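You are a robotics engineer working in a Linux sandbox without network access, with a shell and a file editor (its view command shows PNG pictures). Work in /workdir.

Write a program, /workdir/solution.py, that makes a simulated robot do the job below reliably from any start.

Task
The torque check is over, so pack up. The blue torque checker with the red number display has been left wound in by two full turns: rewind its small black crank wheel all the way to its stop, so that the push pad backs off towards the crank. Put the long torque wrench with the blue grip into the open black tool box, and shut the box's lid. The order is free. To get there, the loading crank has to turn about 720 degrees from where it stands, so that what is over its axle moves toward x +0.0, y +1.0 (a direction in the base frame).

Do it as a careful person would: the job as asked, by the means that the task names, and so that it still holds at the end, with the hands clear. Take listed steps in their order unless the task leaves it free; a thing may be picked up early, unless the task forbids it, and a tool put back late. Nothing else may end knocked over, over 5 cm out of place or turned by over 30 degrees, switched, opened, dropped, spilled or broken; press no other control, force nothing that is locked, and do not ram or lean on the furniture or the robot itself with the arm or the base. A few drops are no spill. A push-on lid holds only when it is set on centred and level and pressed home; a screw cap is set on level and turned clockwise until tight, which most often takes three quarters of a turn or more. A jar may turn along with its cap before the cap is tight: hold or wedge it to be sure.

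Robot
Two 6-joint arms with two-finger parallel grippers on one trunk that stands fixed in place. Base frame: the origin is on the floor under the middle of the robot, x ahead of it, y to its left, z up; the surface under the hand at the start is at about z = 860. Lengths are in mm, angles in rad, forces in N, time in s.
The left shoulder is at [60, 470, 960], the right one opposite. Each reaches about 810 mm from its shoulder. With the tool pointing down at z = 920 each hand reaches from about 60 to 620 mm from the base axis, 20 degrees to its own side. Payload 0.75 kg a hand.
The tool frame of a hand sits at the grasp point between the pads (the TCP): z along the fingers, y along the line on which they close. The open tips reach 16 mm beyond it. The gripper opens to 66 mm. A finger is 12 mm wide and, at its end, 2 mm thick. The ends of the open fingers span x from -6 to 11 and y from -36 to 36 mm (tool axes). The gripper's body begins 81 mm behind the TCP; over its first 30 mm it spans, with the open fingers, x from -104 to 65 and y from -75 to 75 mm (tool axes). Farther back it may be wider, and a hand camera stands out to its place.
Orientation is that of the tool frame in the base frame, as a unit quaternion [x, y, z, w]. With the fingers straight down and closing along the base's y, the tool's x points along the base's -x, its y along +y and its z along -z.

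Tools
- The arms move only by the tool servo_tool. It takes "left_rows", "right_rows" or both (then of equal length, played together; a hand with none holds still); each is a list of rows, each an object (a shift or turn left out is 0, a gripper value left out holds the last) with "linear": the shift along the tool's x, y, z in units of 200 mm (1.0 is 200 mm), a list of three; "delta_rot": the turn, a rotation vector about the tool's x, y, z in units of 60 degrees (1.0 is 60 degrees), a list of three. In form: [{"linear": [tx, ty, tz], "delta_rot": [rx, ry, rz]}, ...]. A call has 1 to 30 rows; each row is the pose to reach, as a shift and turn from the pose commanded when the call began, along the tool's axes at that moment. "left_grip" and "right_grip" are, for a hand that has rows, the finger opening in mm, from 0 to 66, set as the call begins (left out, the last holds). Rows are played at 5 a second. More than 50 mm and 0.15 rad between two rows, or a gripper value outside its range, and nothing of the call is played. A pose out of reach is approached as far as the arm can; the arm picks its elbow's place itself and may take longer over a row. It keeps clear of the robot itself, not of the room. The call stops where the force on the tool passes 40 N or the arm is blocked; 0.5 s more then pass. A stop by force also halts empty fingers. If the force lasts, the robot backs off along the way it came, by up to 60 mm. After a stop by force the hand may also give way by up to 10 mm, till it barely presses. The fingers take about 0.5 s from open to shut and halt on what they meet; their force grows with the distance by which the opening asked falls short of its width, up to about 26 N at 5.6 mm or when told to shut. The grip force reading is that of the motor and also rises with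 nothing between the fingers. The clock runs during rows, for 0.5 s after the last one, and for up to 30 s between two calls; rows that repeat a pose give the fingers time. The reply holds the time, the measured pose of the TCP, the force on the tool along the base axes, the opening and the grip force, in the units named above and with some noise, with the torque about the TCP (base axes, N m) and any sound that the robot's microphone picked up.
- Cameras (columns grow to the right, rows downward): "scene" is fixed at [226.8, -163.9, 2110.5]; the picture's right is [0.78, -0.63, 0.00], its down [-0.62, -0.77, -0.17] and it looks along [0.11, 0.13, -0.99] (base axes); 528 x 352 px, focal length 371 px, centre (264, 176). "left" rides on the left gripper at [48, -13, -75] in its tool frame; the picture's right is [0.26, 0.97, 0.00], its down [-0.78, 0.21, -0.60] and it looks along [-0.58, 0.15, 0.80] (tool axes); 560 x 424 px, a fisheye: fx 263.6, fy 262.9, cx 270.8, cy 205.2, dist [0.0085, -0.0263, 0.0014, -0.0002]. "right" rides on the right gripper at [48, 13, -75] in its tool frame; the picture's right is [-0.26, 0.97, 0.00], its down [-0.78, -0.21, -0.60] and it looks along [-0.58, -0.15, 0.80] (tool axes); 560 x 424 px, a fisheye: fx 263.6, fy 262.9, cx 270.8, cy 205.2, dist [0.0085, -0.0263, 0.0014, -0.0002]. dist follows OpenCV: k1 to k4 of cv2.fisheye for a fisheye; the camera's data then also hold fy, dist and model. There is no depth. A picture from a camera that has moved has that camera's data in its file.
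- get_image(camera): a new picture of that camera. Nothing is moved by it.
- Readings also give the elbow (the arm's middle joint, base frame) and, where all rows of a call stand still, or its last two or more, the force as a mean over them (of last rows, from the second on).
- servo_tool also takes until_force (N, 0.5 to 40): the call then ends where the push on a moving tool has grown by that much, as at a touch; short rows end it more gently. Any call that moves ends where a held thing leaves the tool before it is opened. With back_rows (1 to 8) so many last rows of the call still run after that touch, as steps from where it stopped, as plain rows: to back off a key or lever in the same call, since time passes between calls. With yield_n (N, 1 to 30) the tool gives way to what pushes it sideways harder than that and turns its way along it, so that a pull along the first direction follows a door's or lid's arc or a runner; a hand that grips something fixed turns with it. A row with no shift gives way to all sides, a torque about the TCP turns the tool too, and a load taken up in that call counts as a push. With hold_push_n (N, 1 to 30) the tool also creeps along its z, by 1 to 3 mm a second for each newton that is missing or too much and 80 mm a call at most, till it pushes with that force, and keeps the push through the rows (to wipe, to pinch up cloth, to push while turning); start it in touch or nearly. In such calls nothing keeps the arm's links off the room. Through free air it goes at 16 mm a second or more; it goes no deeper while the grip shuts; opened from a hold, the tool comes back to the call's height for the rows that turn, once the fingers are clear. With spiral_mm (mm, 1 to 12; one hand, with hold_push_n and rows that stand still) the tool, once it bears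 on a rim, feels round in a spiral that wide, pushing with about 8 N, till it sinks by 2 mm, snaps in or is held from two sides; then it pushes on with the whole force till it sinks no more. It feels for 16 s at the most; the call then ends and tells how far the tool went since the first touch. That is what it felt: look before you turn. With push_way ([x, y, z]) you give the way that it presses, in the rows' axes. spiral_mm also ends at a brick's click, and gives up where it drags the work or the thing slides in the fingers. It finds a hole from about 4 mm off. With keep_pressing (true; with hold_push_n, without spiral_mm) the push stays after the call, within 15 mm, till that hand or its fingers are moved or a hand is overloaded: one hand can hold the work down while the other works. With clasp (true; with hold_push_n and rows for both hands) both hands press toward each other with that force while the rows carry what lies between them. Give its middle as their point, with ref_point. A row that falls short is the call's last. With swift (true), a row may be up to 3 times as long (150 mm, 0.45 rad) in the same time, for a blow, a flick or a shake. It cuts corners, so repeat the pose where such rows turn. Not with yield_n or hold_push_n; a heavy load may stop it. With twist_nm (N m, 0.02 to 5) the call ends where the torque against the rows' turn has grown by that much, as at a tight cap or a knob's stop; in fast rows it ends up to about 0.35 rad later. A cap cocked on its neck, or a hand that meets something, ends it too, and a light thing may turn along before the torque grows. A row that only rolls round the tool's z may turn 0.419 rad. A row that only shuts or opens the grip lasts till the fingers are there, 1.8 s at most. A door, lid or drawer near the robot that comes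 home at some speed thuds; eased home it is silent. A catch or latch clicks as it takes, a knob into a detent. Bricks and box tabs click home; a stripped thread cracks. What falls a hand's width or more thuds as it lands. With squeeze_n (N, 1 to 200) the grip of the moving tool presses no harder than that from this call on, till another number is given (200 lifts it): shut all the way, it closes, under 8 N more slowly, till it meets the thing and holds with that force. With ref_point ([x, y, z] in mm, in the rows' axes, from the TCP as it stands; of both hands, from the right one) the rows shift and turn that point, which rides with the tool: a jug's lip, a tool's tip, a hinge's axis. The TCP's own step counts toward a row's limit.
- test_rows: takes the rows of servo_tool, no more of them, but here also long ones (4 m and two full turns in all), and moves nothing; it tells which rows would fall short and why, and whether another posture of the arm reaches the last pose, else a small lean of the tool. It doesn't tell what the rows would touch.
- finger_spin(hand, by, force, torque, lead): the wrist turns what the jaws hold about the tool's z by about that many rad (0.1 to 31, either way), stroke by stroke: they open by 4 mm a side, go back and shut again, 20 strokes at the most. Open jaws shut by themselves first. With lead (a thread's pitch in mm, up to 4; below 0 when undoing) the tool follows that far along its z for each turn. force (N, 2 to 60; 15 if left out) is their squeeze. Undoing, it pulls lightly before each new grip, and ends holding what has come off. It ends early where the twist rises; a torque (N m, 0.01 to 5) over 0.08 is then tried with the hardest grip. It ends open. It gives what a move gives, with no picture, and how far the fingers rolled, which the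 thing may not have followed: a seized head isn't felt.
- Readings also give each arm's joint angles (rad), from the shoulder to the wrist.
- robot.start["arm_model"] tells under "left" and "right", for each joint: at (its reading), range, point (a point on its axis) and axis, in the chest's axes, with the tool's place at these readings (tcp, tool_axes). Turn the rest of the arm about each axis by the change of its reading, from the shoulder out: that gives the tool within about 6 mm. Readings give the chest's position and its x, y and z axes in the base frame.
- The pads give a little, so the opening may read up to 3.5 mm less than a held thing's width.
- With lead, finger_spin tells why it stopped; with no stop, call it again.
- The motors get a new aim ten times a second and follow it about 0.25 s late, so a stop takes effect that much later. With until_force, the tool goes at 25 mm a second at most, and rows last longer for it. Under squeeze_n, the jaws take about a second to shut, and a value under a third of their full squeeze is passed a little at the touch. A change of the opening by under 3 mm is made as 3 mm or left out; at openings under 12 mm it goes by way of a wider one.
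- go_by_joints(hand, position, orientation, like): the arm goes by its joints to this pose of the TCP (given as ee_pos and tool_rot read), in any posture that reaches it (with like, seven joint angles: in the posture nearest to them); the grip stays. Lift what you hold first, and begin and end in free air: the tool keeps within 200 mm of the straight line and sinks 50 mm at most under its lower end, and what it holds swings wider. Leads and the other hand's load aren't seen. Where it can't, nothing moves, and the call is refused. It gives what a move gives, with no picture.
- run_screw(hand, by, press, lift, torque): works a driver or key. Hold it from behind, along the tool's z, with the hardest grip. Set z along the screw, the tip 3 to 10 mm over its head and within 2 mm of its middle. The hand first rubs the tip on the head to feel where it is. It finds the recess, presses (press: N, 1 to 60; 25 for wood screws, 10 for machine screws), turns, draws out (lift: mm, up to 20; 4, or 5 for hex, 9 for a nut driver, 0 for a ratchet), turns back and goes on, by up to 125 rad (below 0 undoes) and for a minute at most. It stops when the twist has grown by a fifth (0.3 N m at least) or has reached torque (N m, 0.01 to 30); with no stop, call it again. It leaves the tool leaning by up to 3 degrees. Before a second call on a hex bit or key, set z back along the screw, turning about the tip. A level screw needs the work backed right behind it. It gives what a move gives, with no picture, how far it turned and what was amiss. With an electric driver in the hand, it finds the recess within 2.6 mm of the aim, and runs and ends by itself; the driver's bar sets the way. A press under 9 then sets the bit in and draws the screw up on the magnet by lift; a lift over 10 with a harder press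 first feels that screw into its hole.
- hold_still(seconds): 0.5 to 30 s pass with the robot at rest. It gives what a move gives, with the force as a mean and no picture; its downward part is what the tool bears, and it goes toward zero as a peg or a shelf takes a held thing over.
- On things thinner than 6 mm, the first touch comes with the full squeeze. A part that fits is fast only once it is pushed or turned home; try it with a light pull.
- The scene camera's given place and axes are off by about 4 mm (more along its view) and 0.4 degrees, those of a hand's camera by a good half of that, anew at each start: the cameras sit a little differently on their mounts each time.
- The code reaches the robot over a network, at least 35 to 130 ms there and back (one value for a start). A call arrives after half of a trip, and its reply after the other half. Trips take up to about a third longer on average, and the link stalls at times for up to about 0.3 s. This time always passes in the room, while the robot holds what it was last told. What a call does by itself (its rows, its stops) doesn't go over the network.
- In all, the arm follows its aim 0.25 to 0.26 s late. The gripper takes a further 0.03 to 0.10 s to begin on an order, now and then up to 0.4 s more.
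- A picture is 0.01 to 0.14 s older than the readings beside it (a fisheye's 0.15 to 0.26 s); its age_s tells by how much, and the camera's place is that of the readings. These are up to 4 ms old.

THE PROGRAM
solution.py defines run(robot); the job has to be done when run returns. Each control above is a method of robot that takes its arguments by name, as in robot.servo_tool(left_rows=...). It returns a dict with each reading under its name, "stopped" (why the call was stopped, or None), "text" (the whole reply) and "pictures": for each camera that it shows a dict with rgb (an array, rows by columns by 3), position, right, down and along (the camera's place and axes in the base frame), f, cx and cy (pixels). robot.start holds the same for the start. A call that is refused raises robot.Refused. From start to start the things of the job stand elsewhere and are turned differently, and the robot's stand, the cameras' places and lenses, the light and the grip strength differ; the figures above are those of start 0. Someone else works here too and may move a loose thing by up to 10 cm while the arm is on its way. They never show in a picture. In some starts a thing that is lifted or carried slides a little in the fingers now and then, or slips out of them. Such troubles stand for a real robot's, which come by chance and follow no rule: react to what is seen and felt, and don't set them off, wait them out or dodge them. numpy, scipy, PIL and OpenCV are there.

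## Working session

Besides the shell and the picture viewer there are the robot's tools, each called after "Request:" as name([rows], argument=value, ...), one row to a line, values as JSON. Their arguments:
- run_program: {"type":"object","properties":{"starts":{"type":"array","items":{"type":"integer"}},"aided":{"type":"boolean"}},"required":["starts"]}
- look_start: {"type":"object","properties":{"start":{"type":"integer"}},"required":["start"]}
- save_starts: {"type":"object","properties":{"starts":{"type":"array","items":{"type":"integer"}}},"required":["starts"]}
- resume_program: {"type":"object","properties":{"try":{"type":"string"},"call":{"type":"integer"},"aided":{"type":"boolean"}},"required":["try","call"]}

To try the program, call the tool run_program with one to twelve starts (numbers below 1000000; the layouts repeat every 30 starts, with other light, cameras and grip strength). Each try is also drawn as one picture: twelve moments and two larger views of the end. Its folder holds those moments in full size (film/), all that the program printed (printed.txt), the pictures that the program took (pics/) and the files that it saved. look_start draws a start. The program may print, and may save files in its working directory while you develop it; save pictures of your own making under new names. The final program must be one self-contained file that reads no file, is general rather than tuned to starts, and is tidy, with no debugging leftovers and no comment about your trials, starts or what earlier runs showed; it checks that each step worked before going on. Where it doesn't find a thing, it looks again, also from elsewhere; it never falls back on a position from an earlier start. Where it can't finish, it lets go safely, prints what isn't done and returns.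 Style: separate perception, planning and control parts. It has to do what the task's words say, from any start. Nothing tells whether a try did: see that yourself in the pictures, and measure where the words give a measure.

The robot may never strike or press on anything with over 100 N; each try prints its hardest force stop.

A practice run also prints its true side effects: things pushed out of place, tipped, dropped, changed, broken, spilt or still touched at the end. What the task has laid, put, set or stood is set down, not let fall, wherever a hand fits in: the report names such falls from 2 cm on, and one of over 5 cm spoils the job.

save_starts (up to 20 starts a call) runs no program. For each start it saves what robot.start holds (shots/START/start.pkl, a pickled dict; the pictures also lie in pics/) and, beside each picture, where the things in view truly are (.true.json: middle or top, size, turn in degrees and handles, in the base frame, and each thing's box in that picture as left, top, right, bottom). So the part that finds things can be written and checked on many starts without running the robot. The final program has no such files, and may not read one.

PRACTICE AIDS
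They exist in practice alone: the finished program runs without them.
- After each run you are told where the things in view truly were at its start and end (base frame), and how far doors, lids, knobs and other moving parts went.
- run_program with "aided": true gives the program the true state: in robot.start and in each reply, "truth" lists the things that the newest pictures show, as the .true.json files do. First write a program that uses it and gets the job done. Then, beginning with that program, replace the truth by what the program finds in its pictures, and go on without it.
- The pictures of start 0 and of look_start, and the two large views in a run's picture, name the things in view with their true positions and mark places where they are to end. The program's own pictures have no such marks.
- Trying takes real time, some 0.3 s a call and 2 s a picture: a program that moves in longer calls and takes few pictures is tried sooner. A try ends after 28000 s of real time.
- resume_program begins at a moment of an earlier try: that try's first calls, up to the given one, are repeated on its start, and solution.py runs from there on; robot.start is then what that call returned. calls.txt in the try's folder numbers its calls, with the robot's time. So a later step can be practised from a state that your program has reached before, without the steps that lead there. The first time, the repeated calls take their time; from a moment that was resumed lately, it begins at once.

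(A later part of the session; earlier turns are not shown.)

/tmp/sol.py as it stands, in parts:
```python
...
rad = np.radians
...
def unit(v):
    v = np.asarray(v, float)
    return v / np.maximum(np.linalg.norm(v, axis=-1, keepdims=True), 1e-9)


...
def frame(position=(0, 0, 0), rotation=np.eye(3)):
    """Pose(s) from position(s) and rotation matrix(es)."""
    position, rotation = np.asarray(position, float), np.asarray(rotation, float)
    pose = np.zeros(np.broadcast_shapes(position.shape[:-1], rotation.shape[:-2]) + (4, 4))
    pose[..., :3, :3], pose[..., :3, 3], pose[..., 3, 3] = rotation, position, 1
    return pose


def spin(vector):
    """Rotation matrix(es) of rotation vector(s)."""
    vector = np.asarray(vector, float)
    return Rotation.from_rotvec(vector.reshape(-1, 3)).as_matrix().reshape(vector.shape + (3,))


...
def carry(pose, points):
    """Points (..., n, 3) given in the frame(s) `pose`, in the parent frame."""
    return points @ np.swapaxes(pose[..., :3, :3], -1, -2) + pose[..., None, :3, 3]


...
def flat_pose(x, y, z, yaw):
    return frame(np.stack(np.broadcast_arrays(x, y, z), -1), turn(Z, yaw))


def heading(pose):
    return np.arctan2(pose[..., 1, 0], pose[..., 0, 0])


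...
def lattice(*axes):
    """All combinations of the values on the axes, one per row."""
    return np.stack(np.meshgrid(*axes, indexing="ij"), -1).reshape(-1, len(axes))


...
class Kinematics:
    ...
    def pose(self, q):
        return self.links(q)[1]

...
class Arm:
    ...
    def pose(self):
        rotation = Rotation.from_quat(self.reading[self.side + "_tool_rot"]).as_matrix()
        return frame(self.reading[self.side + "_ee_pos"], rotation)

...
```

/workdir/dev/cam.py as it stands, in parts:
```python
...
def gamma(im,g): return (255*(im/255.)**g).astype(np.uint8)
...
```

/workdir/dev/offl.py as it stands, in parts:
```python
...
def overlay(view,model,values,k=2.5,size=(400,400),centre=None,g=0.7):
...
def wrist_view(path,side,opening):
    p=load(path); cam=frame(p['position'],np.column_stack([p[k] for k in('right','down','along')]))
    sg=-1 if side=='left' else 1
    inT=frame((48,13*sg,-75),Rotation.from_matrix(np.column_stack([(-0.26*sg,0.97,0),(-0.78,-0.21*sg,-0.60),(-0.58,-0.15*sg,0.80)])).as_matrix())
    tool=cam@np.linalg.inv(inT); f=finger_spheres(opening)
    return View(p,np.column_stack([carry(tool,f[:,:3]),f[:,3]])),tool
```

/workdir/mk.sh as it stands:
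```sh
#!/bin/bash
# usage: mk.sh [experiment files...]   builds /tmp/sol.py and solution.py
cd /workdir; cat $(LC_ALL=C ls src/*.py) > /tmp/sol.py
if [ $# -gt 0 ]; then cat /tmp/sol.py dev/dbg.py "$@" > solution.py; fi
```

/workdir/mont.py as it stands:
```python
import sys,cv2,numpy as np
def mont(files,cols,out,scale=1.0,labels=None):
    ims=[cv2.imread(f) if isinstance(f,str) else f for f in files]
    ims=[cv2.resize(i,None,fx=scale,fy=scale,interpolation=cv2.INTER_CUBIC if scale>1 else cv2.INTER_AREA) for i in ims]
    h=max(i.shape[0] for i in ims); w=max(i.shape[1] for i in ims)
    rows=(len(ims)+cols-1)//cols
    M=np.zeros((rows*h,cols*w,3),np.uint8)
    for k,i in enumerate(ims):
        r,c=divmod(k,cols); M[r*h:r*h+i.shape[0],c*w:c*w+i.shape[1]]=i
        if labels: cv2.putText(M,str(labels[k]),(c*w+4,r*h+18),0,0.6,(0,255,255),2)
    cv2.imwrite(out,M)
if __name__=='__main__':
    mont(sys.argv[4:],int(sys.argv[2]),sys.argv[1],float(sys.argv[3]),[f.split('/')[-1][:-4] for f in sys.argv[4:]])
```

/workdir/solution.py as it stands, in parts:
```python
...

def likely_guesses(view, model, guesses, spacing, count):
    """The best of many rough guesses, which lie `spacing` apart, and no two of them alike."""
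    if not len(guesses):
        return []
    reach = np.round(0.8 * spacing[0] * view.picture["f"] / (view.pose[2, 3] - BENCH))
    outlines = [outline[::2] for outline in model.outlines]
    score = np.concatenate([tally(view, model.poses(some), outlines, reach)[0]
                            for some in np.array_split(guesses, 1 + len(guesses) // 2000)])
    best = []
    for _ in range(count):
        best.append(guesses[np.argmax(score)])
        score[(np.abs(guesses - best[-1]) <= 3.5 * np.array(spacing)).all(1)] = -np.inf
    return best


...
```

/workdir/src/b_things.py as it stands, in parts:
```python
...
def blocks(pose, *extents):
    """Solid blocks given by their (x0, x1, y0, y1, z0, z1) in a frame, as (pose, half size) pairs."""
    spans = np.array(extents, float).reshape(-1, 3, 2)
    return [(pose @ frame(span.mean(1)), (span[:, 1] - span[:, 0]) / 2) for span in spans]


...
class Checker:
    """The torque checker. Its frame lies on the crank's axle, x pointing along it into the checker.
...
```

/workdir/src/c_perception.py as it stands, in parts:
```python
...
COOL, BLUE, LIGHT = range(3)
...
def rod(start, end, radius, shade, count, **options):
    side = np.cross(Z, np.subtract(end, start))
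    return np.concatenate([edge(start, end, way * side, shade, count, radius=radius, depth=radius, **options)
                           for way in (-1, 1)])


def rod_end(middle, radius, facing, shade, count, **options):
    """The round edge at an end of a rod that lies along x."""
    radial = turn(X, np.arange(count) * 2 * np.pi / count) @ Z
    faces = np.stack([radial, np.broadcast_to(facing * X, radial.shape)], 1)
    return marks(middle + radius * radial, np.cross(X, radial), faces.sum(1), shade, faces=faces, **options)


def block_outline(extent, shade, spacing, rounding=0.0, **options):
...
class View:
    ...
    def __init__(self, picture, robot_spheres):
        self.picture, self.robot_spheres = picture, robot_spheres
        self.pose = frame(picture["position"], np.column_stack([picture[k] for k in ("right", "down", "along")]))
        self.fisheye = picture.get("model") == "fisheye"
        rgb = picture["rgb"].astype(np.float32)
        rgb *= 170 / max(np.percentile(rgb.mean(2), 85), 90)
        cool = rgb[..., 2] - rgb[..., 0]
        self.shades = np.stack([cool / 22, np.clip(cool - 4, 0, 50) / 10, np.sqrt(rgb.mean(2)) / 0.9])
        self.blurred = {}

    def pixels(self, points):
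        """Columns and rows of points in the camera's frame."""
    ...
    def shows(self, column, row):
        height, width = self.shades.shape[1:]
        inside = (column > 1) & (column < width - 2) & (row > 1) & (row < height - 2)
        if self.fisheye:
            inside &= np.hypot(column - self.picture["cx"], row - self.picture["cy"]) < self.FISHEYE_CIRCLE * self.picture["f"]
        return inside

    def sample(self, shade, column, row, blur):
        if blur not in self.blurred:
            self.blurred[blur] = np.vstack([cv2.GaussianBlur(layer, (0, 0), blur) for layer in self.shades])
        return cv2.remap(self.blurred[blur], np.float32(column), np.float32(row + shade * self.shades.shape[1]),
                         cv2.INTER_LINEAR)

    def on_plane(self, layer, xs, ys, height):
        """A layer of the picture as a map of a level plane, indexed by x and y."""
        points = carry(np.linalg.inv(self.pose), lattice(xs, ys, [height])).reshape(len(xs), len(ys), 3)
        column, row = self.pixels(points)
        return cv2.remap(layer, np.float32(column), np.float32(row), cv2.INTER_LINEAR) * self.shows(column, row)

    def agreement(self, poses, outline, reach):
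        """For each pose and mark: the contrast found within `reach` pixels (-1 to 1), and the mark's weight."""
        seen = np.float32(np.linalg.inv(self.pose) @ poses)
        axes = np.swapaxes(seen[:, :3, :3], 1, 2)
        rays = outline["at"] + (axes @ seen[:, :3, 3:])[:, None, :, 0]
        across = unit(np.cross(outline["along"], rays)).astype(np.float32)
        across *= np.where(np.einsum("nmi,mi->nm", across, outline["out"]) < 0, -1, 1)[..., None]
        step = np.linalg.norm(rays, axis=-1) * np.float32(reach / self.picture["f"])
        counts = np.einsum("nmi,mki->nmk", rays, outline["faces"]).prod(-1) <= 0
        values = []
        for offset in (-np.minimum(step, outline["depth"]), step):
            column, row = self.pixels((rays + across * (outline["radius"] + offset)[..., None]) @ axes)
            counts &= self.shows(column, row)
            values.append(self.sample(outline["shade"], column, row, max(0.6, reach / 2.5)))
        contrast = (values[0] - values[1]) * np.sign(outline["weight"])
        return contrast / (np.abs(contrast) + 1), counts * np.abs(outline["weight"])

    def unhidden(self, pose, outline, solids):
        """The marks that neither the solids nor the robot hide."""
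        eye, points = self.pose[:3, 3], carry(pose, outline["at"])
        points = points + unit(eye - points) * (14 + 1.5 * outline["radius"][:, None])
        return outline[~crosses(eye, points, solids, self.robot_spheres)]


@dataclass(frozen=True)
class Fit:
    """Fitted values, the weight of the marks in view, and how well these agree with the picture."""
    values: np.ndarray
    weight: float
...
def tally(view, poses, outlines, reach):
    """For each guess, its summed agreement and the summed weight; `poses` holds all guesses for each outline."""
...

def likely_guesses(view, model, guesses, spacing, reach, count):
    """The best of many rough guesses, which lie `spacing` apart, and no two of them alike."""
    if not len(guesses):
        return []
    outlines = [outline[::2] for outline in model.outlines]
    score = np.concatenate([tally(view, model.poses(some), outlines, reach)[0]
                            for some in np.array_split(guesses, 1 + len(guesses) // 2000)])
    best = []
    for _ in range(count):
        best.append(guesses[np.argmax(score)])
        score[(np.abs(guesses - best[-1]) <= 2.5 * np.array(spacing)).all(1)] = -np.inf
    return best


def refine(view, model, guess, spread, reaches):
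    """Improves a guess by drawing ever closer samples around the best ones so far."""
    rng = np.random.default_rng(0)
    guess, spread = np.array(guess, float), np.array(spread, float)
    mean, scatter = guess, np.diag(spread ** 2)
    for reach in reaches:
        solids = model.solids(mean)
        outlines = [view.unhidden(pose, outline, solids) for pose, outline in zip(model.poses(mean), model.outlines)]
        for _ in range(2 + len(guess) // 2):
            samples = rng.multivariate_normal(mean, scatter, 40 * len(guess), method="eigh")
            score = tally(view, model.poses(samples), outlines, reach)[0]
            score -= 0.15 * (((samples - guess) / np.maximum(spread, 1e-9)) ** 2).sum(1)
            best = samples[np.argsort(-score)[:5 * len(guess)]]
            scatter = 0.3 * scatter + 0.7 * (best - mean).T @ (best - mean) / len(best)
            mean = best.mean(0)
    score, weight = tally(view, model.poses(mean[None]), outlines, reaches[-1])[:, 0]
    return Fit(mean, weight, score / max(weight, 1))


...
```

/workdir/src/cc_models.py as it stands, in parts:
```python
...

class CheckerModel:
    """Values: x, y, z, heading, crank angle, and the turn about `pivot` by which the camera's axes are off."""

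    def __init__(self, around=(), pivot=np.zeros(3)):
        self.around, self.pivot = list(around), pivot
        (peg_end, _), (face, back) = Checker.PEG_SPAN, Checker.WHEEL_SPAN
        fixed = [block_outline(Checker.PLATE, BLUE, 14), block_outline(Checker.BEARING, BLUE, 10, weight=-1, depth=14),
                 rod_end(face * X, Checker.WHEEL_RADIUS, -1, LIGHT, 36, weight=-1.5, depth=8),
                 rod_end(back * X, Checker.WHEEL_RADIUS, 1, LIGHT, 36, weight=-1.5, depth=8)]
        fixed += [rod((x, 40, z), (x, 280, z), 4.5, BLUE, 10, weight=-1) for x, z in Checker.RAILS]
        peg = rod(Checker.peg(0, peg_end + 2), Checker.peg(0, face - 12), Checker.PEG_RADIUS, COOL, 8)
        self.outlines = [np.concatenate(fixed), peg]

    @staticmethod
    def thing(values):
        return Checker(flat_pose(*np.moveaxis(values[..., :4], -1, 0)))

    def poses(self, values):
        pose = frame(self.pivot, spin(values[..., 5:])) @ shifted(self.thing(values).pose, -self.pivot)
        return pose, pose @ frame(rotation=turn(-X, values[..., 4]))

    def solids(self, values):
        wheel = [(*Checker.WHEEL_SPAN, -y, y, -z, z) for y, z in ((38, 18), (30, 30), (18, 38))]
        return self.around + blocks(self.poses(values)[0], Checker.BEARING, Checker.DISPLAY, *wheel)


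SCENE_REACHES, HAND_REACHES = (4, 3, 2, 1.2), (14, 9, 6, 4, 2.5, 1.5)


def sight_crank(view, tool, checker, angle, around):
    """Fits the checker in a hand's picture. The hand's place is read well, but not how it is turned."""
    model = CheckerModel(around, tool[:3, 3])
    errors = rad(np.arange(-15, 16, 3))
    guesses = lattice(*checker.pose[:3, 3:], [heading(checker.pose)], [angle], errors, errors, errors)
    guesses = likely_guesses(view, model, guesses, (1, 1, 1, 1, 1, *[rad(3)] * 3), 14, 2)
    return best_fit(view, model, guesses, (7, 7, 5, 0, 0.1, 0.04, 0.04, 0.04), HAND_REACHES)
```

View /workdir/start0/pics/000_scene.png

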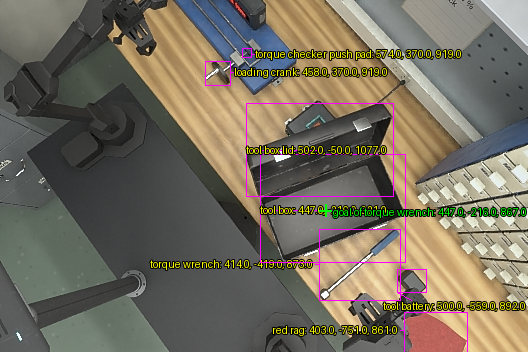

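```bash
cd /workdir && python3 mont.py v/m0.png 3 1.0 $(ls runs/008_start7/pics/*left.png | grep -v 000_) && cat runs/006_start0/log.txt | head -70
```

```text
open t 8.6 true 0.0 d 10.4 lat -0.8 x -0.3 open 22.0 gf 0.0 F [2.2 1.7 6.2] lag [1.6 2.3 5.3] pad -0.0 []
shut t 10.2 true 0.0 d 12.0 lat -0.7 x 0.1 open 15.8 gf 7.1 F [-2.8  1.7  5.3] lag [1.2 1.3 4.1] pad -0.0 []
  cmd 32 d 13.0 t 11.6 true 21.7 d 10.6 lat -0.7 x 0.5 open 15.6 gf 6.3 F [-0.4 -3.9 11.7] lag [ 2.7 -4.3 10.2] pad -0.0 []
  cmd 65 d 16.0 t 13.5 true 62.8 d 16.8 lat -0.4 x -1.4 open 13.6 gf 7.7 F [ 1.2 -1.8  8.6] lag [ 2.5 -1.4  5.7] pad -0.0 []
  cmd 98 d 19.0 t 15.3 true 91.1 d 20.4 lat -0.0 x -1.2 open 12.8 gf 6.7 F [ 2.2  0.6 10.3] lag [ 2.8 -0.4  8.1] pad -0.0 []
  cmd 130 d 22.0 t 17.2 true 122.2 d 25.1 lat 0.2 x -0.9 open 11.9 gf 9.4 F [-0.5  3.8  9.7] lag [3.4 2.8 6.8] pad -0.0 []
open t 20.9 true 122.3 d 6.2 lat -0.9 x 0.4 open 21.8 gf 0.1 F [ -1.   -2.  -11.4] lag [ -4.   -0.9 -12.2] pad -0.0 []
shut t 22.5 true 122.1 d 5.4 lat -0.3 x 0.2 open 16.0 gf 7.5 F [ 2.3 -0.3 -2.1] lag [ -3.8  -0.8 -11.1] pad -0.0 []
  cmd 158 d 8.0 t 23.9 true 150.9 d 9.1 lat 0.1 x -0.1 open 15.8 gf 7.7 F [-1.2  6.5  7.2] lag [2.2 5.4 4.7] pad -0.0 []
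  cmd 185 d 10.0 t 25.3 true 175.0 d 11.8 lat 0.2 x -0.2 open 15.6 gf 7.0 F [1.1 7.7 5.7] lag [2.5 7.2 2.5] pad -0.0 []
  cmd 212 d 12.0 t 27.2 true 204.7 d 15.9 lat 0.2 x -0.1 open 14.2 gf 7.2 F [  7.1   1.7 -10.3] lag [ -3.7   3.9 -16.2] pad -0.0 []
  cmd 240 d 14.0 t 28.6 true 232.4 d 16.5 lat -0.0 x 1.0 open 13.6 gf 7.3 F [  2.5   0.1 -11.6] lag [ -4.4   3.6 -18.7] pad -0.0 []
open t 31.9 true 234.8 d 27.4 lat -0.9 x -0.2 open 21.5 gf 0.0 F [1.8 1.  6.8] lag [3.2 1.  4.7] pad -0.0 []
shut t 33.8 true 233.6 d 28.5 lat 0.1 x 0.7 open 11.0 gf 13.0 F [-0.2  2.4  5.7] lag [ 2.3 -0.   3.7] pad -0.0 []
  cmd 270 d 23.0 t 35.3 true 263.4 d 24.7 lat -0.3 x 1.6 open 11.8 gf 9.6 F [  2.1   0.1 -16. ] lag [ -4.3   1.1 -17.6] pad -0.0 []
  cmd 300 d 20.0 t 36.6 true 294.7 d 21.1 lat -0.6 x 1.4 open 12.5 gf 9.1 F [  2.2  -4.5 -15.3] lag [ -4.4  -3.  -16.2] pad -0.0 []
  cmd 330 d 17.0 t 38.5 true 325.5 d 17.8 lat -0.8 x 1.2 open 13.2 gf 8.8 F [  1.4  -5.  -13.3] lag [ -3.7  -3.7 -14.5] pad -0.0 []
  cmd 360 d 14.0 t 39.9 true 353.5 d 16.4 lat -0.8 x 1.8 open 13.6 gf 9.7 F [  2.2  -7.7 -14.2] lag [ -3.9  -6.4 -14.4] pad -0.0 []
open t 43.5 true 354.2 d 9.4 lat 1.7 x -1.4 open 21.6 gf 0.0 F [11.   1.1 -1.2] lag [ 0.9  1.4 -5.9] pad -0.0 []
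shut t 45.3 true 352.6 d 8.7 lat -0.3 x -1.2 open 15.6 gf 7.6 F [ 7.1  0.1 -0.5] lag [ 0.7  2.5 -6.6] pad -0.0 []
  cmd 392 d 13.0 t 46.7 true 377.1 d 8.6 lat -0.9 x -0.3 open 15.8 gf 7.1 F [ 3.1 -3.3 12. ] lag [ 4.7 -4.7 12.5] pad -0.0 []
  cmd 425 d 16.0 t 48.2 true 422.2 d 15.5 lat -0.3 x -0.1 open 14.6 gf 7.0 F [1.8 0.9 8.6] lag [ 2.8 -0.6  7.4] pad -0.0 []
  cmd 458 d 19.0 t 49.6 true 450.7 d 20.2 lat -0.2 x 0.3 open 12.8 gf 6.4 F [ 2.2  1.2 10.1] lag [2.9 0.1 8.5] pad -0.0 []
  cmd 490 d 22.0 t 51.0 true 481.8 d 25.2 lat 0.2 x 0.4 open 11.9 gf 6.8 F [1.5 4.1 9.3] lag [3.7 3.1 7. ] pad -0.0 []
open t 54.5 true 482.0 d 5.4 lat 0.2 x 0.7 open 21.8 gf 0.0 F [ 0.2 -0.2 -8.6] lag [ -5.7  -1.7 -11.1] pad -0.0 []
shut t 56.1 true 481.7 d 4.7 lat -0.3 x -0.2 open 15.8 gf 8.1 F [ 4.5  2.6 -1.4] lag [ -4.8  -0.8 -10.6] pad -0.0 []
  cmd 518 d 8.0 t 57.5 true 512.1 d 8.5 lat -0.0 x -0.6 open 15.8 gf 7.8 F [1.2 3.8 9.9] lag [3.  4.4 6.3] pad -0.0 []
  cmd 545 d 10.0 t 59.0 true 535.0 d 11.5 lat 0.2 x -0.6 open 15.7 gf 7.5 F [2.1 6.4 7.4] lag [3.2 6.5 4.2] pad -0.0 []
  cmd 572 d 12.0 t 60.5 true 563.7 d 15.2 lat -0.0 x -0.4 open 14.8 gf 4.6 F [ 0.   1.9 -9.4] lag [ -6.1   4.2 -16.8] pad -0.0 []
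  cmd 600 d 14.0 t 61.9 true 589.1 d 16.1 lat -0.0 x 0.7 open 13.6 gf 8.2 F [  2.3   1.8 -12.1] lag [ -4.1   4.2 -18.4] pad -0.0 []
open t 64.6 true 591.6 d 26.8 lat -1.6 x -0.2 open 21.5 gf 0.0 F [3.3 0.1 7.3] lag [3.  0.9 5.1] pad -0.0 []
shut t 66.5 true 590.3 d 27.7 lat -0.1 x 0.2 open 11.2 gf 12.4 F [ 1.1 -0.5  5.6] lag [ 2.6 -0.4  4.6] pad -0.0 []
  cmd 630 d 23.0 t 67.9 true 620.8 d 23.8 lat -0.2 x 1.3 open 12.0 gf 9.5 F [  3.7  -1.  -16.8] lag [ -4.2   1.6 -18. ] pad -0.0 []
  cmd 660 d 20.0 t 69.3 true 652.9 d 20.4 lat -0.6 x 1.2 open 12.7 gf 9.3 F [  2.2  -4.8 -14.9] lag [ -4.5  -3.3 -16.1] pad -0.0 []
  cmd 690 d 17.0 t 70.7 true 682.1 d 17.4 lat -0.6 x 1.1 open 13.4 gf 8.8 F [  1.6  -4.6 -13.2] lag [ -3.8  -5.4 -14.9] pad -0.0 []
  cmd 720 d 14.0 t 72.0 true 713.6 d 16.4 lat -0.8 x 1.5 open 13.6 gf 9.7 F [  1.6  -7.  -13.9] lag [ -3.9  -6.5 -14. ] pad -0.0 []
push 5 t 73.2 true 719.6 d 16.6 lat -0.9 x 1.3 open 13.6 gf 8.6 F [11.9 -8.  -5.1] lag [-1.3 -7.3 -7.5] pad -0.0 []
push 10 t 74.5 true 720.0 d 16.8 lat -1.0 x 1.3 open 13.4 gf 9.3 F [12.4 -9.4  3.8] lag [ -0.2 -10.7   0.6] pad -0.0 []
push 15 t 76.1 true 720.0 d 16.8 lat -1.2 x 1.3 open 13.6 gf 8.6 F [  1.9 -14.6  11. ] lag [  0.6 -15.3  11.9] pad -0.0 []
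push 20 t 78.1 true 720.0 d 16.8 lat -1.3 x 1.3 open 13.7 gf 9.1 F [  4.4 -16.1  15. ] lag [  0.7 -19.3  14.6] pad -0.0 []
relax t 79.0 true 720.0 d 17.0 lat -0.8 x 1.3 open 13.4 gf 8.7 F [ 4.8 -1.   9.4] lag [ 1.7 -3.   6.4] pad -0.0 []
opened t 80.8 true 720.0 d 17.0 lat -0.7 x 1.3 open 40.6 gf 0.1 F [ 0.6 -0.6  0.5] lag [ 1.7 -3.1  6.5] pad -0.0 []
away t 82.2 true 720.0 d -50.0 lat -1.4 x 0.4 open 40.6 gf 0.0 F [ 0.8 -0.4 -9.9] lag [ -0.9  -0.7 -11.9] pad -0.0 []
```

View /workdir/v/m0.png

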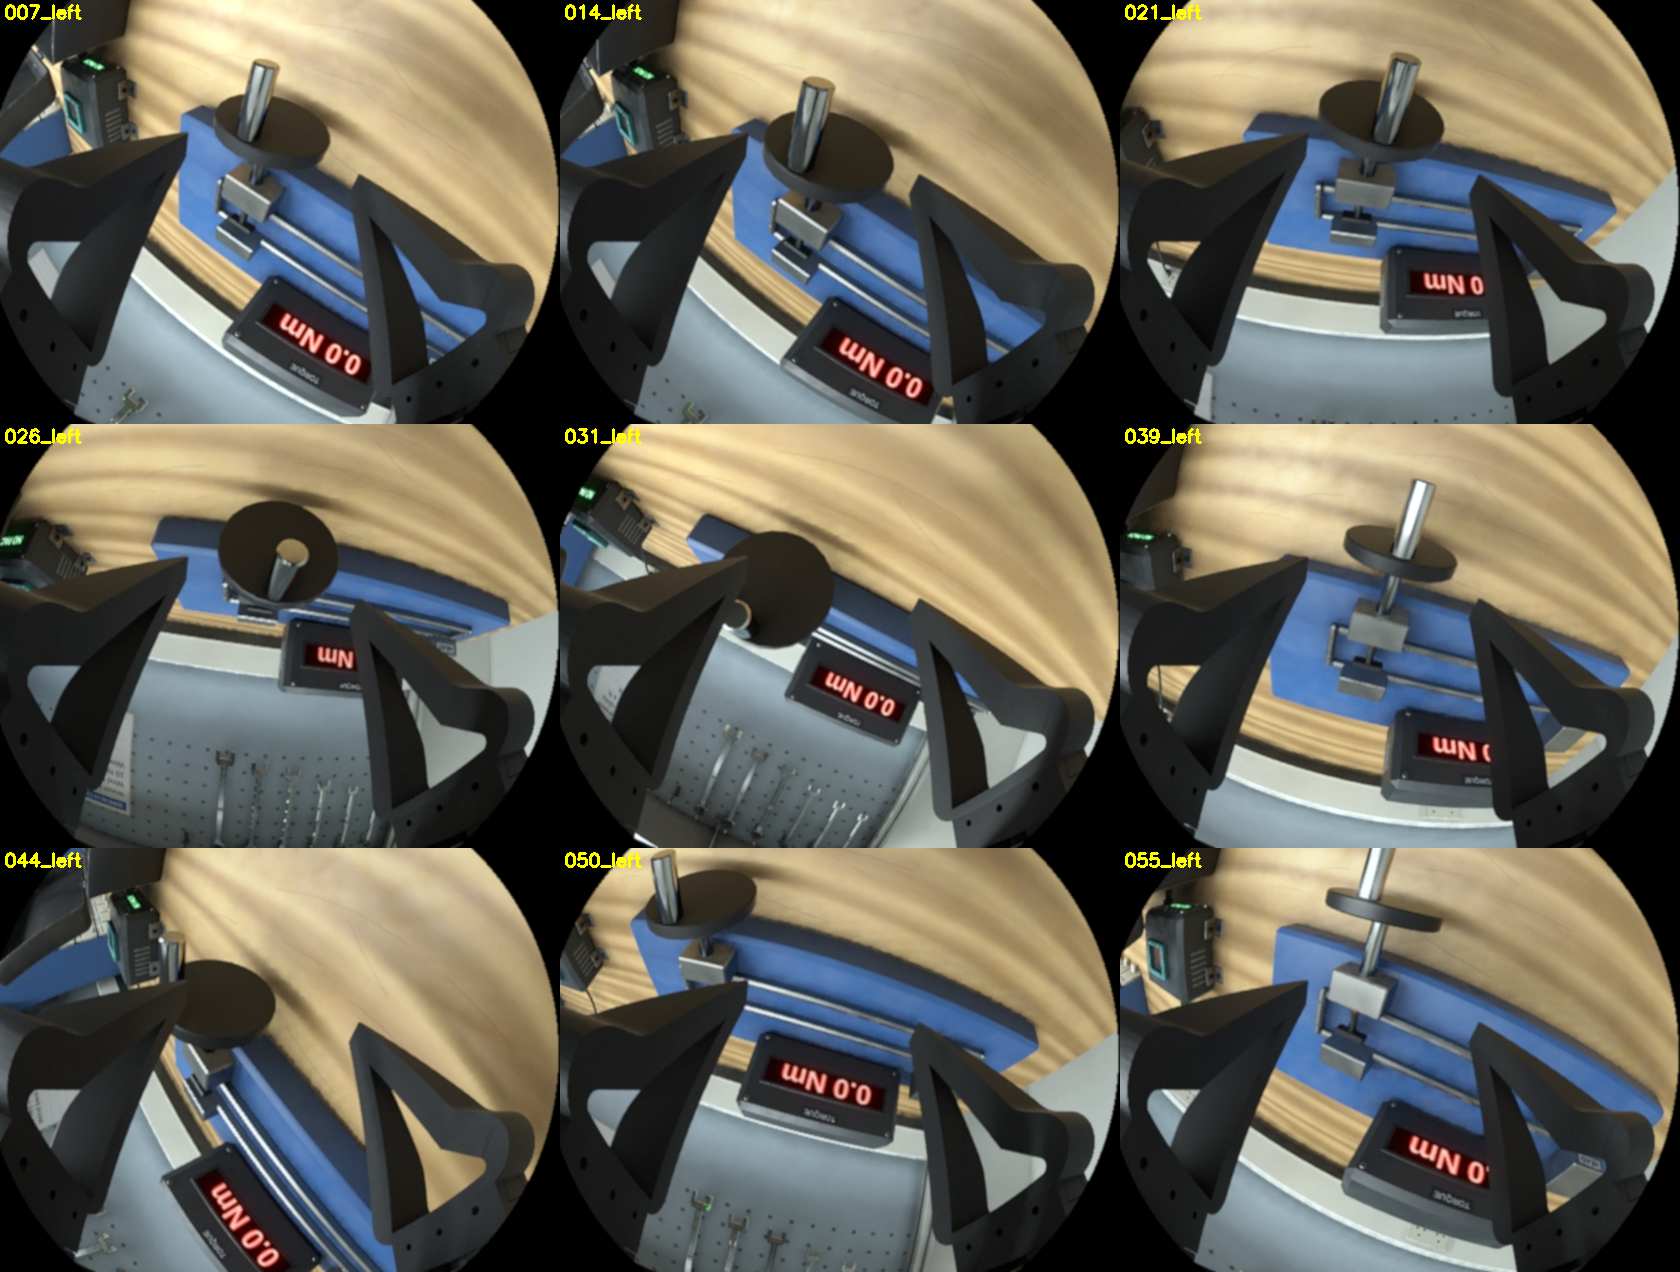

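```bash
cd /workdir && python3 - <<'EOF'
import re
p='src/c_perception.py'; s=open(p).read()
a=s.index('    def sample(self'); b=s.index('    def unhidden(')
s=s[:a]+'''    def sample(self, shade, column, row, blur):
        if blur not in self.blurred:
            self.blurred[blur] = np.vstack([cv2.GaussianBlur(layer, (0, 0), blur) for layer in self.shades])
        return cv2.remap(self.blurred[blur], np.float32(column), np.float32(row + shade * self.shades.shape[1]),
                         cv2.INTER_LINEAR)

    def look_up(self, layer, points):
        """A layer's values at points in the base frame; 0 outside the picture."""
        column, row = self.pixels(carry(np.linalg.inv(self.pose), points))
        shown = self.shows(column, row)
        return layer[np.int32(row * shown + 0.5), np.int32(column * shown + 0.5)] * shown

    def flanks(self, poses, outline, reach):
        """The pixels `reach` inside and outside each mark for each pose, and the weights of the marks in view."""
        seen = np.float32(np.linalg.inv(self.pose) @ poses)
        axes = np.swapaxes(seen[:, :3, :3], 1, 2)
        rays = outline["at"] + (axes @ seen[:, :3, 3:])[:, None, :, 0]
        across = unit(np.cross(outline["along"], rays)).astype(np.float32)
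        across *= np.where(np.einsum("nmi,mi->nm", across, outline["out"]) < 0, -1, 1)[..., None]
        step = np.linalg.norm(rays, axis=-1) * np.float32(reach / self.picture["f"])
        inside, outside = (np.array(self.pixels((rays + across * (outline["radius"] + offset)[..., None]) @ axes))
                           for offset in (-np.minimum(step, outline["depth"]), step))
        counts = np.einsum("nmi,mki->nmk", rays, outline["faces"]).prod(-1) <= 0
        return inside, outside, counts * self.shows(*inside) * self.shows(*outside) * np.abs(outline["weight"])

    def agreement(self, poses, outline, reach):
        """For each pose and mark: the contrast found within `reach` pixels (-1 to 1), and the mark's weight."""
        *flanks, weight = self.flanks(poses, outline, reach)
        inside, outside = (self.sample(outline["shade"], *pixels, max(0.6, reach / 2.5)) for pixels in flanks)
        contrast = (inside - outside) * np.sign(outline["weight"])
        return contrast / (np.abs(contrast) + 1), weight

    def misses(self, poses, outline, reach):
        """For each pose, by how many pixels the marks miss the edges that lie within `reach` at the first pose."""
        inside, outside, weight = self.flanks(poses, outline, 1)
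        at, normal = (inside + outside) / 2, unit((outside - inside)[:, 0].T).T
        offsets = np.arange(-reach, reach + 0.1, 0.25)
        before, after = (self.sample(outline["shade"], *(at[:, :1] + normal[:, None] * (offsets[:, None] + side)), 0.6)
                         for side in (-0.8, 0.8))
        contrast = (before - after) * np.sign(outline["weight"])
        found = offsets[contrast.argmax(0)]
        clear = (weight[0] > 0) & (contrast.max(0) > 0.4) & (np.abs(found) < reach)
        return (np.einsum("inm,im->nm", at - at[:, :1], normal) - found)[:, clear]

'''+s[b:]
a=s.index('def refine(')
s=s[:a]+'''def visible_outlines(view, model, values):
    solids = model.solids(values)
    return [view.unhidden(pose, outline, solids) for pose, outline in zip(model.poses(values), model.outlines)]


def rated(view, model, values):
    score, weight = tally(view, model.poses(values[None]), visible_outlines(view, model, values), view.sharpness)[:, 0]
    return Fit(values, weight, score / max(weight, 1))


def close_in(view, model, guess, spread):
    """Improves a guess by drawing ever closer samples around the best ones so far."""
    rng = np.random.default_rng(0)
    mean, scatter, free = guess, np.diag(spread ** 2), np.count_nonzero(spread)
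    for reach in view.reaches:
        outlines = visible_outlines(view, model, mean)
        for _ in range(2 + free // 2):
            samples = rng.multivariate_normal(mean, scatter, 40 * free, method="eigh")
            score = tally(view, model.poses(samples), outlines, reach)[0]
            score -= 0.15 * (((samples - guess) / np.maximum(spread, 1e-9)) ** 2).sum(1)
            best = samples[np.argsort(-score)[:5 * free]]
            scatter = 0.3 * scatter + 0.7 * (best - mean).T @ (best - mean) / len(best)
            mean = best.mean(0)
    return mean


def snap(view, model, guess, spread, start):
    """Draws the outlines on to the nearest edges by robust least squares, with the guess as a prior."""
    nudges = np.vstack([np.zeros(len(guess)), 0.01 * np.eye(len(guess))])
    change = (start - guess) / np.maximum(spread, 1e-9)
    for reach in np.repeat(view.reaches[1:], 3):
        parts = zip(model.poses(guess + (change + nudges) * spread), visible_outlines(view, model, guess + change * spread))
        miss = np.hstack([np.empty((len(nudges), 0))]
                         + [view.misses(poses, outline, reach) for poses, outline in parts if len(outline)])
        slope = (miss[1:] - miss[0]) / 0.01
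        weighted = slope / (1 + (3 * miss[0] / reach) ** 2)
        change -= np.linalg.solve(weighted @ slope.T + np.eye(len(guess)), weighted @ miss[0] + change)
    return guess + change * spread


def best_fit(view, model, guesses, spread):
    """Fits the model from each guess, whose values may be off by about `spread`, and returns the best fit."""
    fits, spread = [], np.array(spread, float)
    for guess in np.array(guesses, float):
        fits.append(rated(view, model, snap(view, model, guess, spread, close_in(view, model, guess, spread))))
    return max(fits, key=lambda fit: fit.merit, default=Fit(None, 0.0, 0.0))
'''
s=s.replace('''        self.fisheye = picture.get("model") == "fisheye"
''','''        self.fisheye = picture.get("model") == "fisheye"
        self.reaches, self.sharpness = ((14, 9, 6, 4, 2.5), 2) if self.fisheye else ((4, 3, 2, 1.5), 1.2)
''')
s=s.replace('''def likely_guesses(view, model, guesses, spacing, reach, count):''','''def likely_guesses(view, model, guesses, spacing, count):''').replace("outlines, reach)[0]\n                            for some","outlines, view.reaches[0])[0]\n                            for some")
open(p,'w').write(s)

p='src/cc_models.py'; s=open(p).read()
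a=s.index('class CheckerModel')
s=s[:a]+'''class CheckerModel:
    """Values: x, y, z, heading."""

    def __init__(self, around):
        self.around = list(around)
        face, back = Checker.WHEEL_SPAN
        plate = block_outline(Checker.PLATE, BLUE, 14)
        self.outlines = [np.concatenate([
            plate, block_outline(Checker.BEARING, BLUE, 10, weight=-1, depth=14),
            rod_end(face * X, Checker.WHEEL_RADIUS, -1, LIGHT, 48, weight=-1.5, depth=8),
            rod_end(back * X, Checker.WHEEL_RADIUS, 1, LIGHT, 48, weight=-1.5, depth=8),
            *(rod((x, 40, z), (x, 280, z), 4.5, BLUE, 10, weight=-1) for x, z in Checker.RAILS)])]

    @staticmethod
    def thing(values):
        return Checker(flat_pose(*np.moveaxis(values, -1, 0)))

    def poses(self, values):
        return [self.thing(values).pose]

    def solids(self, values):
        wheel = [(*Checker.WHEEL_SPAN, -y, y, -z, z) for y, z in ((38, 18), (30, 30), (18, 38))]
        return self.around + blocks(self.thing(values).pose, Checker.BEARING, Checker.DISPLAY, *wheel)


class Askew:
    """A model as a hand's camera sees it, with three more values: the hand is turned otherwise than it reads."""

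    def __init__(self, model, tool):
        self.model, self.outlines, self.pivot = model, model.outlines, tool[:3, 3]

    def skew(self, values):
        return frame(self.pivot, spin(values[..., -3:])) @ frame(-self.pivot)

    def poses(self, values):
        return [self.skew(values) @ pose for pose in self.model.poses(values[..., :-3])]

    def solids(self, values):
        return [(self.skew(values) @ pose, half) for pose, half in self.model.solids(values[:-3])]


def sight_crank(view, tool, checker, around):
    model = Askew(CheckerModel(around), tool)
    errors = rad(np.arange(-15, 16, 3))
    guesses = lattice(*checker.pose[:3, 3:], [heading(checker.pose)], errors, errors, errors)
    guesses = likely_guesses(view, model, guesses, (1, 1, 1, 1, *[rad(3)] * 3), 2)
    return best_fit(view, model, guesses, (7, 7, 2.5, 0, 0.04, 0.04, 0.04))
'''
open(p,'w').write(s)
EOF
./mk.sh; cat > dev/t_chk.py <<'EOF'
from offl import *
import glob
ims=[]; rng=np.random.default_rng(1)
for pat,piv in [('008_start10/pics/0*',(570,370)),('008_start7/pics/0*',(520,420)),('006_start0/pics/00[24]',(470,370)),('006_start1/pics/00[25]',(520,420))]:
    for i,path in enumerate([p for p in sorted(glob.glob(f'/workdir/runs/{pat}_left.png')) if '000_' not in p]):
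        if i in (3,4,7,8): continue
        v,tool=wrist_view(path,'left',66); t=time.time(); out=[]
        for k in range(3):
            f=sight_crank(v,tool,Checker(frame(np.array([*piv,915])+rng.normal(0,1,3)*(8,8,0))),[]); out.append('%s q%.2f'%((f.values[:3]-[*piv,915]).round(1),f.quality))
        print(path[14:-9],*out,np.degrees(f.values[4:]).round(),'w %.0f t %.1f'%(f.weight,(time.time()-t)/3))
        if i in(0,1,6) and len(ims)<6: ims.append(overlay(v,Askew(CheckerModel([]),tool),f.values,1.3,(520,480),(270,190),1))
mont(ims,3,'/workdir/v/m0.png')
EOF
cd dev && python3 t_chk.py
```

```text
008_start10/pics/007 [-8.2 -2.4 -9.3] q0.53 [-8.3 -2.5 -9.3] q0.53 [-8.3 -2.5 -9.3] q0.53 [ 5.  1. -4.] w 160 t 0.8
008_start10/pics/014 [-9.4 -3.1 -9.8] q0.55 [-9.5 -3.2 -9.8] q0.54 [ -9.2  -3.2 -10. ] q0.54 [ 5.  1. -4.] w 157 t 0.8
008_start10/pics/018 [ -4.1   7.8 -11.7] q0.46 [-2.9  9.9 -8.9] q0.45 [-23.   -7.9  -3. ] q0.34 [ 10. -10.  -3.] w 152 t 0.7
008_start10/pics/038 [-1.6  1.8 -1.5] q0.61 [-1.5  2.  -1.5] q0.61 [-1.5  1.9 -1.5] q0.61 [ 4.  1. -2.] w 159 t 0.8
008_start10/pics/043 [-16.9 -11.5  -6.4] q0.43 [-16.3 -11.4  -6.7] q0.42 [  0.   -1.9 -10.5] q0.46 [  3.   5. -10.] w 165 t 0.9
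008_start7/pics/007 [ 3.6 -3.3 -4.7] q0.48 [ 3.9 -2.3 -4.2] q0.48 [ 4.2 -1.8 -3.8] q0.47 [-6. -2. -1.] w 155 t 0.8
008_start7/pics/014 [ 6.  -4.4 -3.7] q0.44 [ 5.8 -4.6 -3.7] q0.43 [ 6.  -4.1 -3.6] q0.44 [-6. -2.  0.] w 157 t 0.8
008_start7/pics/021 [ -6.    1.1 -14.3] q0.46 [ -5.8   1.2 -14. ] q0.46 [ -5.8   1.3 -13.8] q0.46 [-3.  1. -1.] w 170 t 0.8
008_start7/pics/039 [1.3 3.1 7.4] q0.55 [1.3 2.7 7.5] q0.55 [1.3 2.9 7.5] q0.55 [-6.  4. -1.] w 162 t 0.7
008_start7/pics/044 [16.  -5.5  1.8] q0.51 [16.7 -4.5  2. ] q0.51 [16.6 -4.6  1.9] q0.51 [-6. -4.  2.] w 154 t 0.8
006_start0/pics/002 [ 5.4 -0.4 -4.2] q0.52 [ 5.4 -0.2 -4.3] q0.52 [ 5.3 -0.5 -4.4] q0.52 [-1.  2.  1.] w 159 t 0.7
006_start0/pics/004 [ 0.8 -1.8 -4. ] q0.52 [ 0.7 -1.7 -4.1] q0.52 [ 0.8 -1.8 -3.9] q0.51 [0. 1. 0.] w 156 t 0.8
006_start1/pics/002 [0.5 1.3 3. ] q0.53 [0.3 1.3 3. ] q0.52 [0.3 1.4 3. ] q0.52 [-2.  2.  2.] w 160 t 0.7
006_start1/pics/005 [-2.3 -0.7  4.3] q0.51 [-2.3 -0.7  4.1] q0.52 [-2.3 -0.   4.2] q0.52 [-1.  2.  2.] w 156 t 0.8
```

View /workdir/v/m0.png

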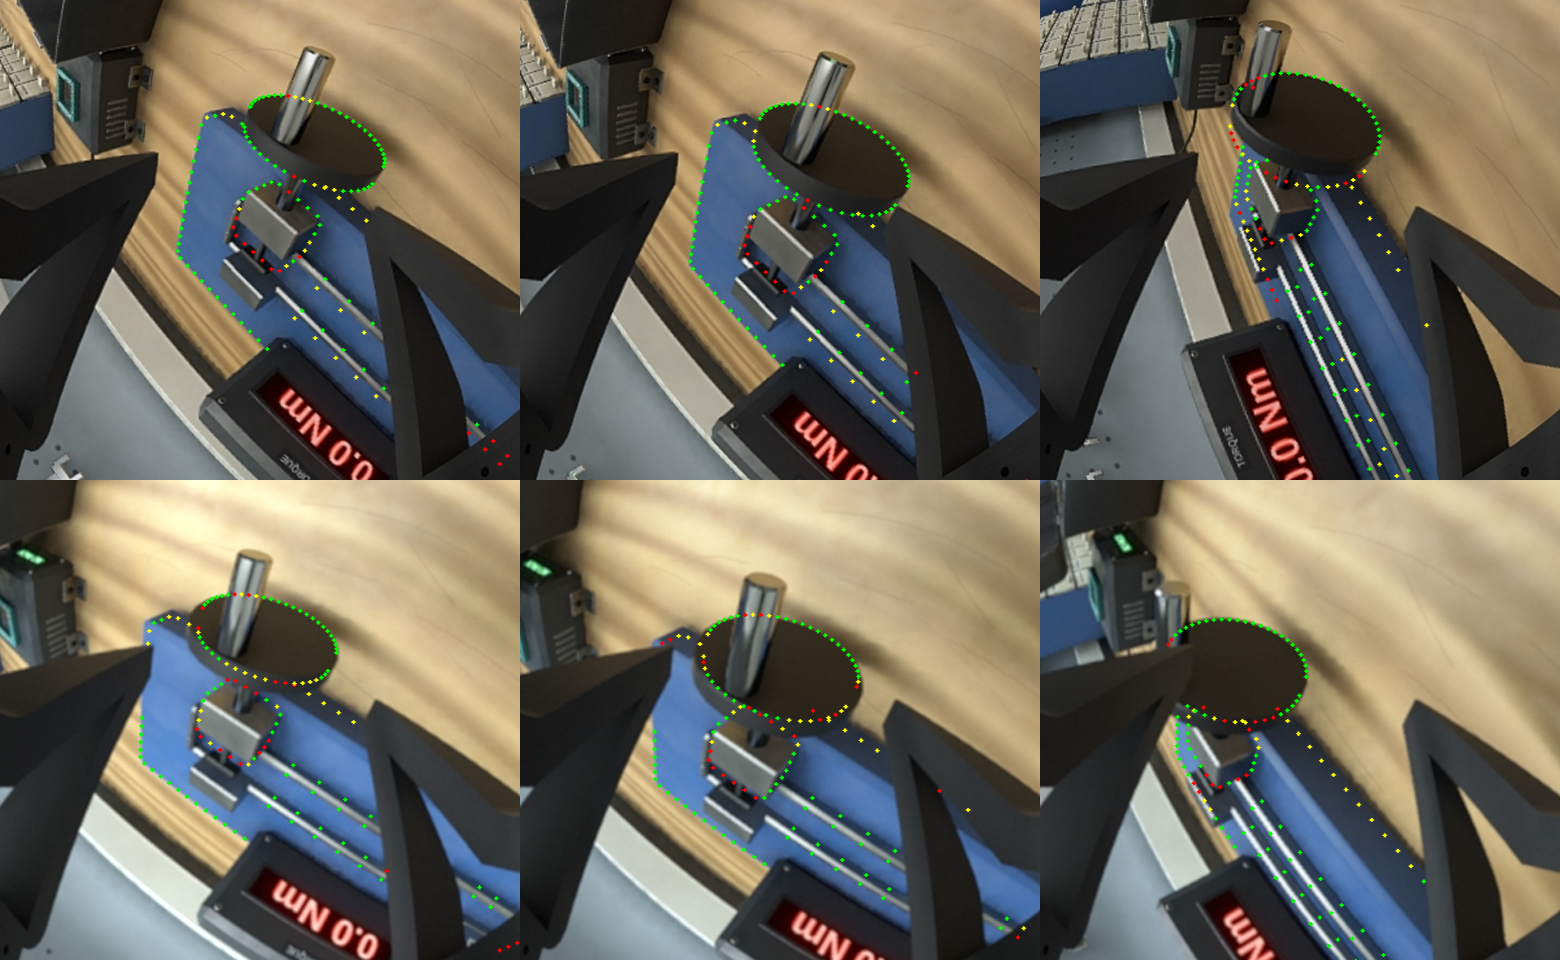

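```bash
cd /workdir; cat runs/008_start10/printed.txt | head; cat runs/008_start10/pics/007_left.json; ls runs/008_start10 runs/008_start10/film; grep -v '^$' runs/008_start10/calls.txt | head -20
```

```text
{"position": [466.6, 447.2, 1082.4], "right": [-0.2541, 0.7666, -0.5897], "down": [0.664, 0.5816, 0.4699], "along": [0.7033, -0.2721, -0.6568], "f": 263.6, "cx": 270.8, "cy": 205.2, "fy": 262.9, "dist": [0.0085, -0.0263, 0.0014, -0.0002], "model": "fisheye", "age_s": 0.223}runs/008_start10:
calls.txt
film
film.png
log.txt
pics
printed.txt
solution.py

runs/008_start10/film:
00_0s.png
01_6s.png
02_11s.png
03_19s.png
04_27s.png
05_36s.png
06_36s.png
07_41s.png
08_47s.png
09_53s.png
10_59s.png
11_60s.png
1 3.2 s servo_tool
2 4.0 s servo_tool
3 4.8 s servo_tool
4 5.5 s servo_tool
5 6.5 s servo_tool
6 6.6 s get_image
7 7.6 s servo_tool
8 8.4 s servo_tool
9 9.2 s servo_tool
10 10.0 s servo_tool
11 11.0 s servo_tool
12 11.1 s get_image
13 13.5 s servo_tool
14 14.3 s servo_tool
15 15.3 s servo_tool
16 15.4 s get_image
17 19.2 s servo_tool
18 20.0 s servo_tool
19 20.8 s servo_tool
20 21.6 s servo_tool
```

```bash
cd /workdir/dev && ls ../runs/008_start10/pics/*left.png | xargs -n1 basename | tr '\n' ' ' && cat > t_zoom.py <<'EOF'
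from offl import *
def zoom(path,x0,y0,w,h,k,g=0.75):
    im=cv2.imread(path); M=np.array([[k,0,-x0*k],[0,k,-y0*k]],float)
    z=gamma(cv2.warpAffine(im,M,(int(w*k),int(h*k)),flags=cv2.INTER_CUBIC),g)
    for x in range((x0+19)//20*20,x0+w,20):
        cv2.putText(z,str(x),(int((x-x0)*k)-10,10),0,0.35,(0,0,255),1)
        for y in range((y0+19)//20*20,y0+h,20): cv2.circle(z,(int((x-x0)*k),int((y-y0)*k)),1,(0,255,255),-1)
    for y in range((y0+19)//20*20,y0+h,20): cv2.putText(z,str(y),(0,int((y-y0)*k)+4),0,0.35,(0,0,255),1)
    return z
if __name__=='__main__':
    P='/workdir/runs/008_start10/pics/%s_left.png'
    mont([zoom(P%n,x,y,200,250,4) for n,x,y in(('014',150,30),('038',140,30))],2,'/workdir/v/m0.png')
EOF
python3 t_zoom.py
```

```text
000_left.png 007_left.png 014_left.png 018_left.png 025_left.png 031_left.png 038_left.png 043_left.png 049_left.png 054_left.png 
```

View /workdir/v/m0.png

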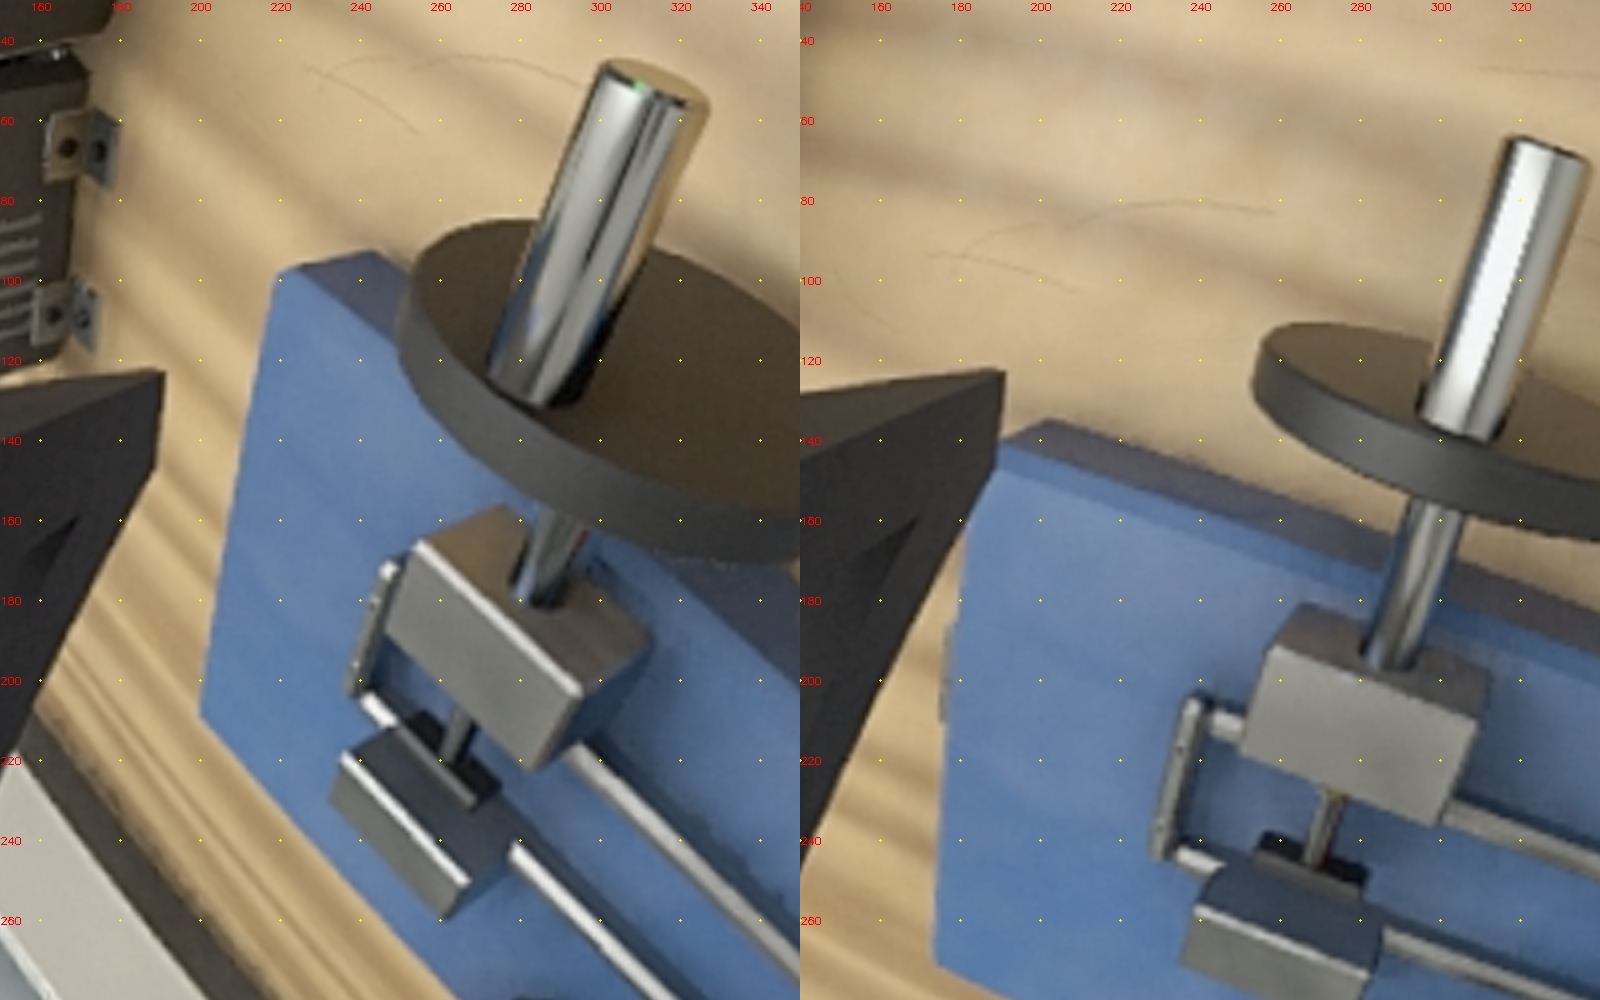

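```bash
cd /workdir/dev && python3 - <<'EOF'
from t_zoom import *
P='/workdir/runs/008_start10/pics/%s_left.png'
mont([zoom(P%n,x,y,400,250,4) for n,x,y in(('018',140,30),)],1,'/workdir/v/m0.png')
mont([zoom(P%n,x,y,400,250,4) for n,x,y in(('054',140,0),)],1,'/workdir/v/m1.png')
EOF
```

```text
(no output)
```

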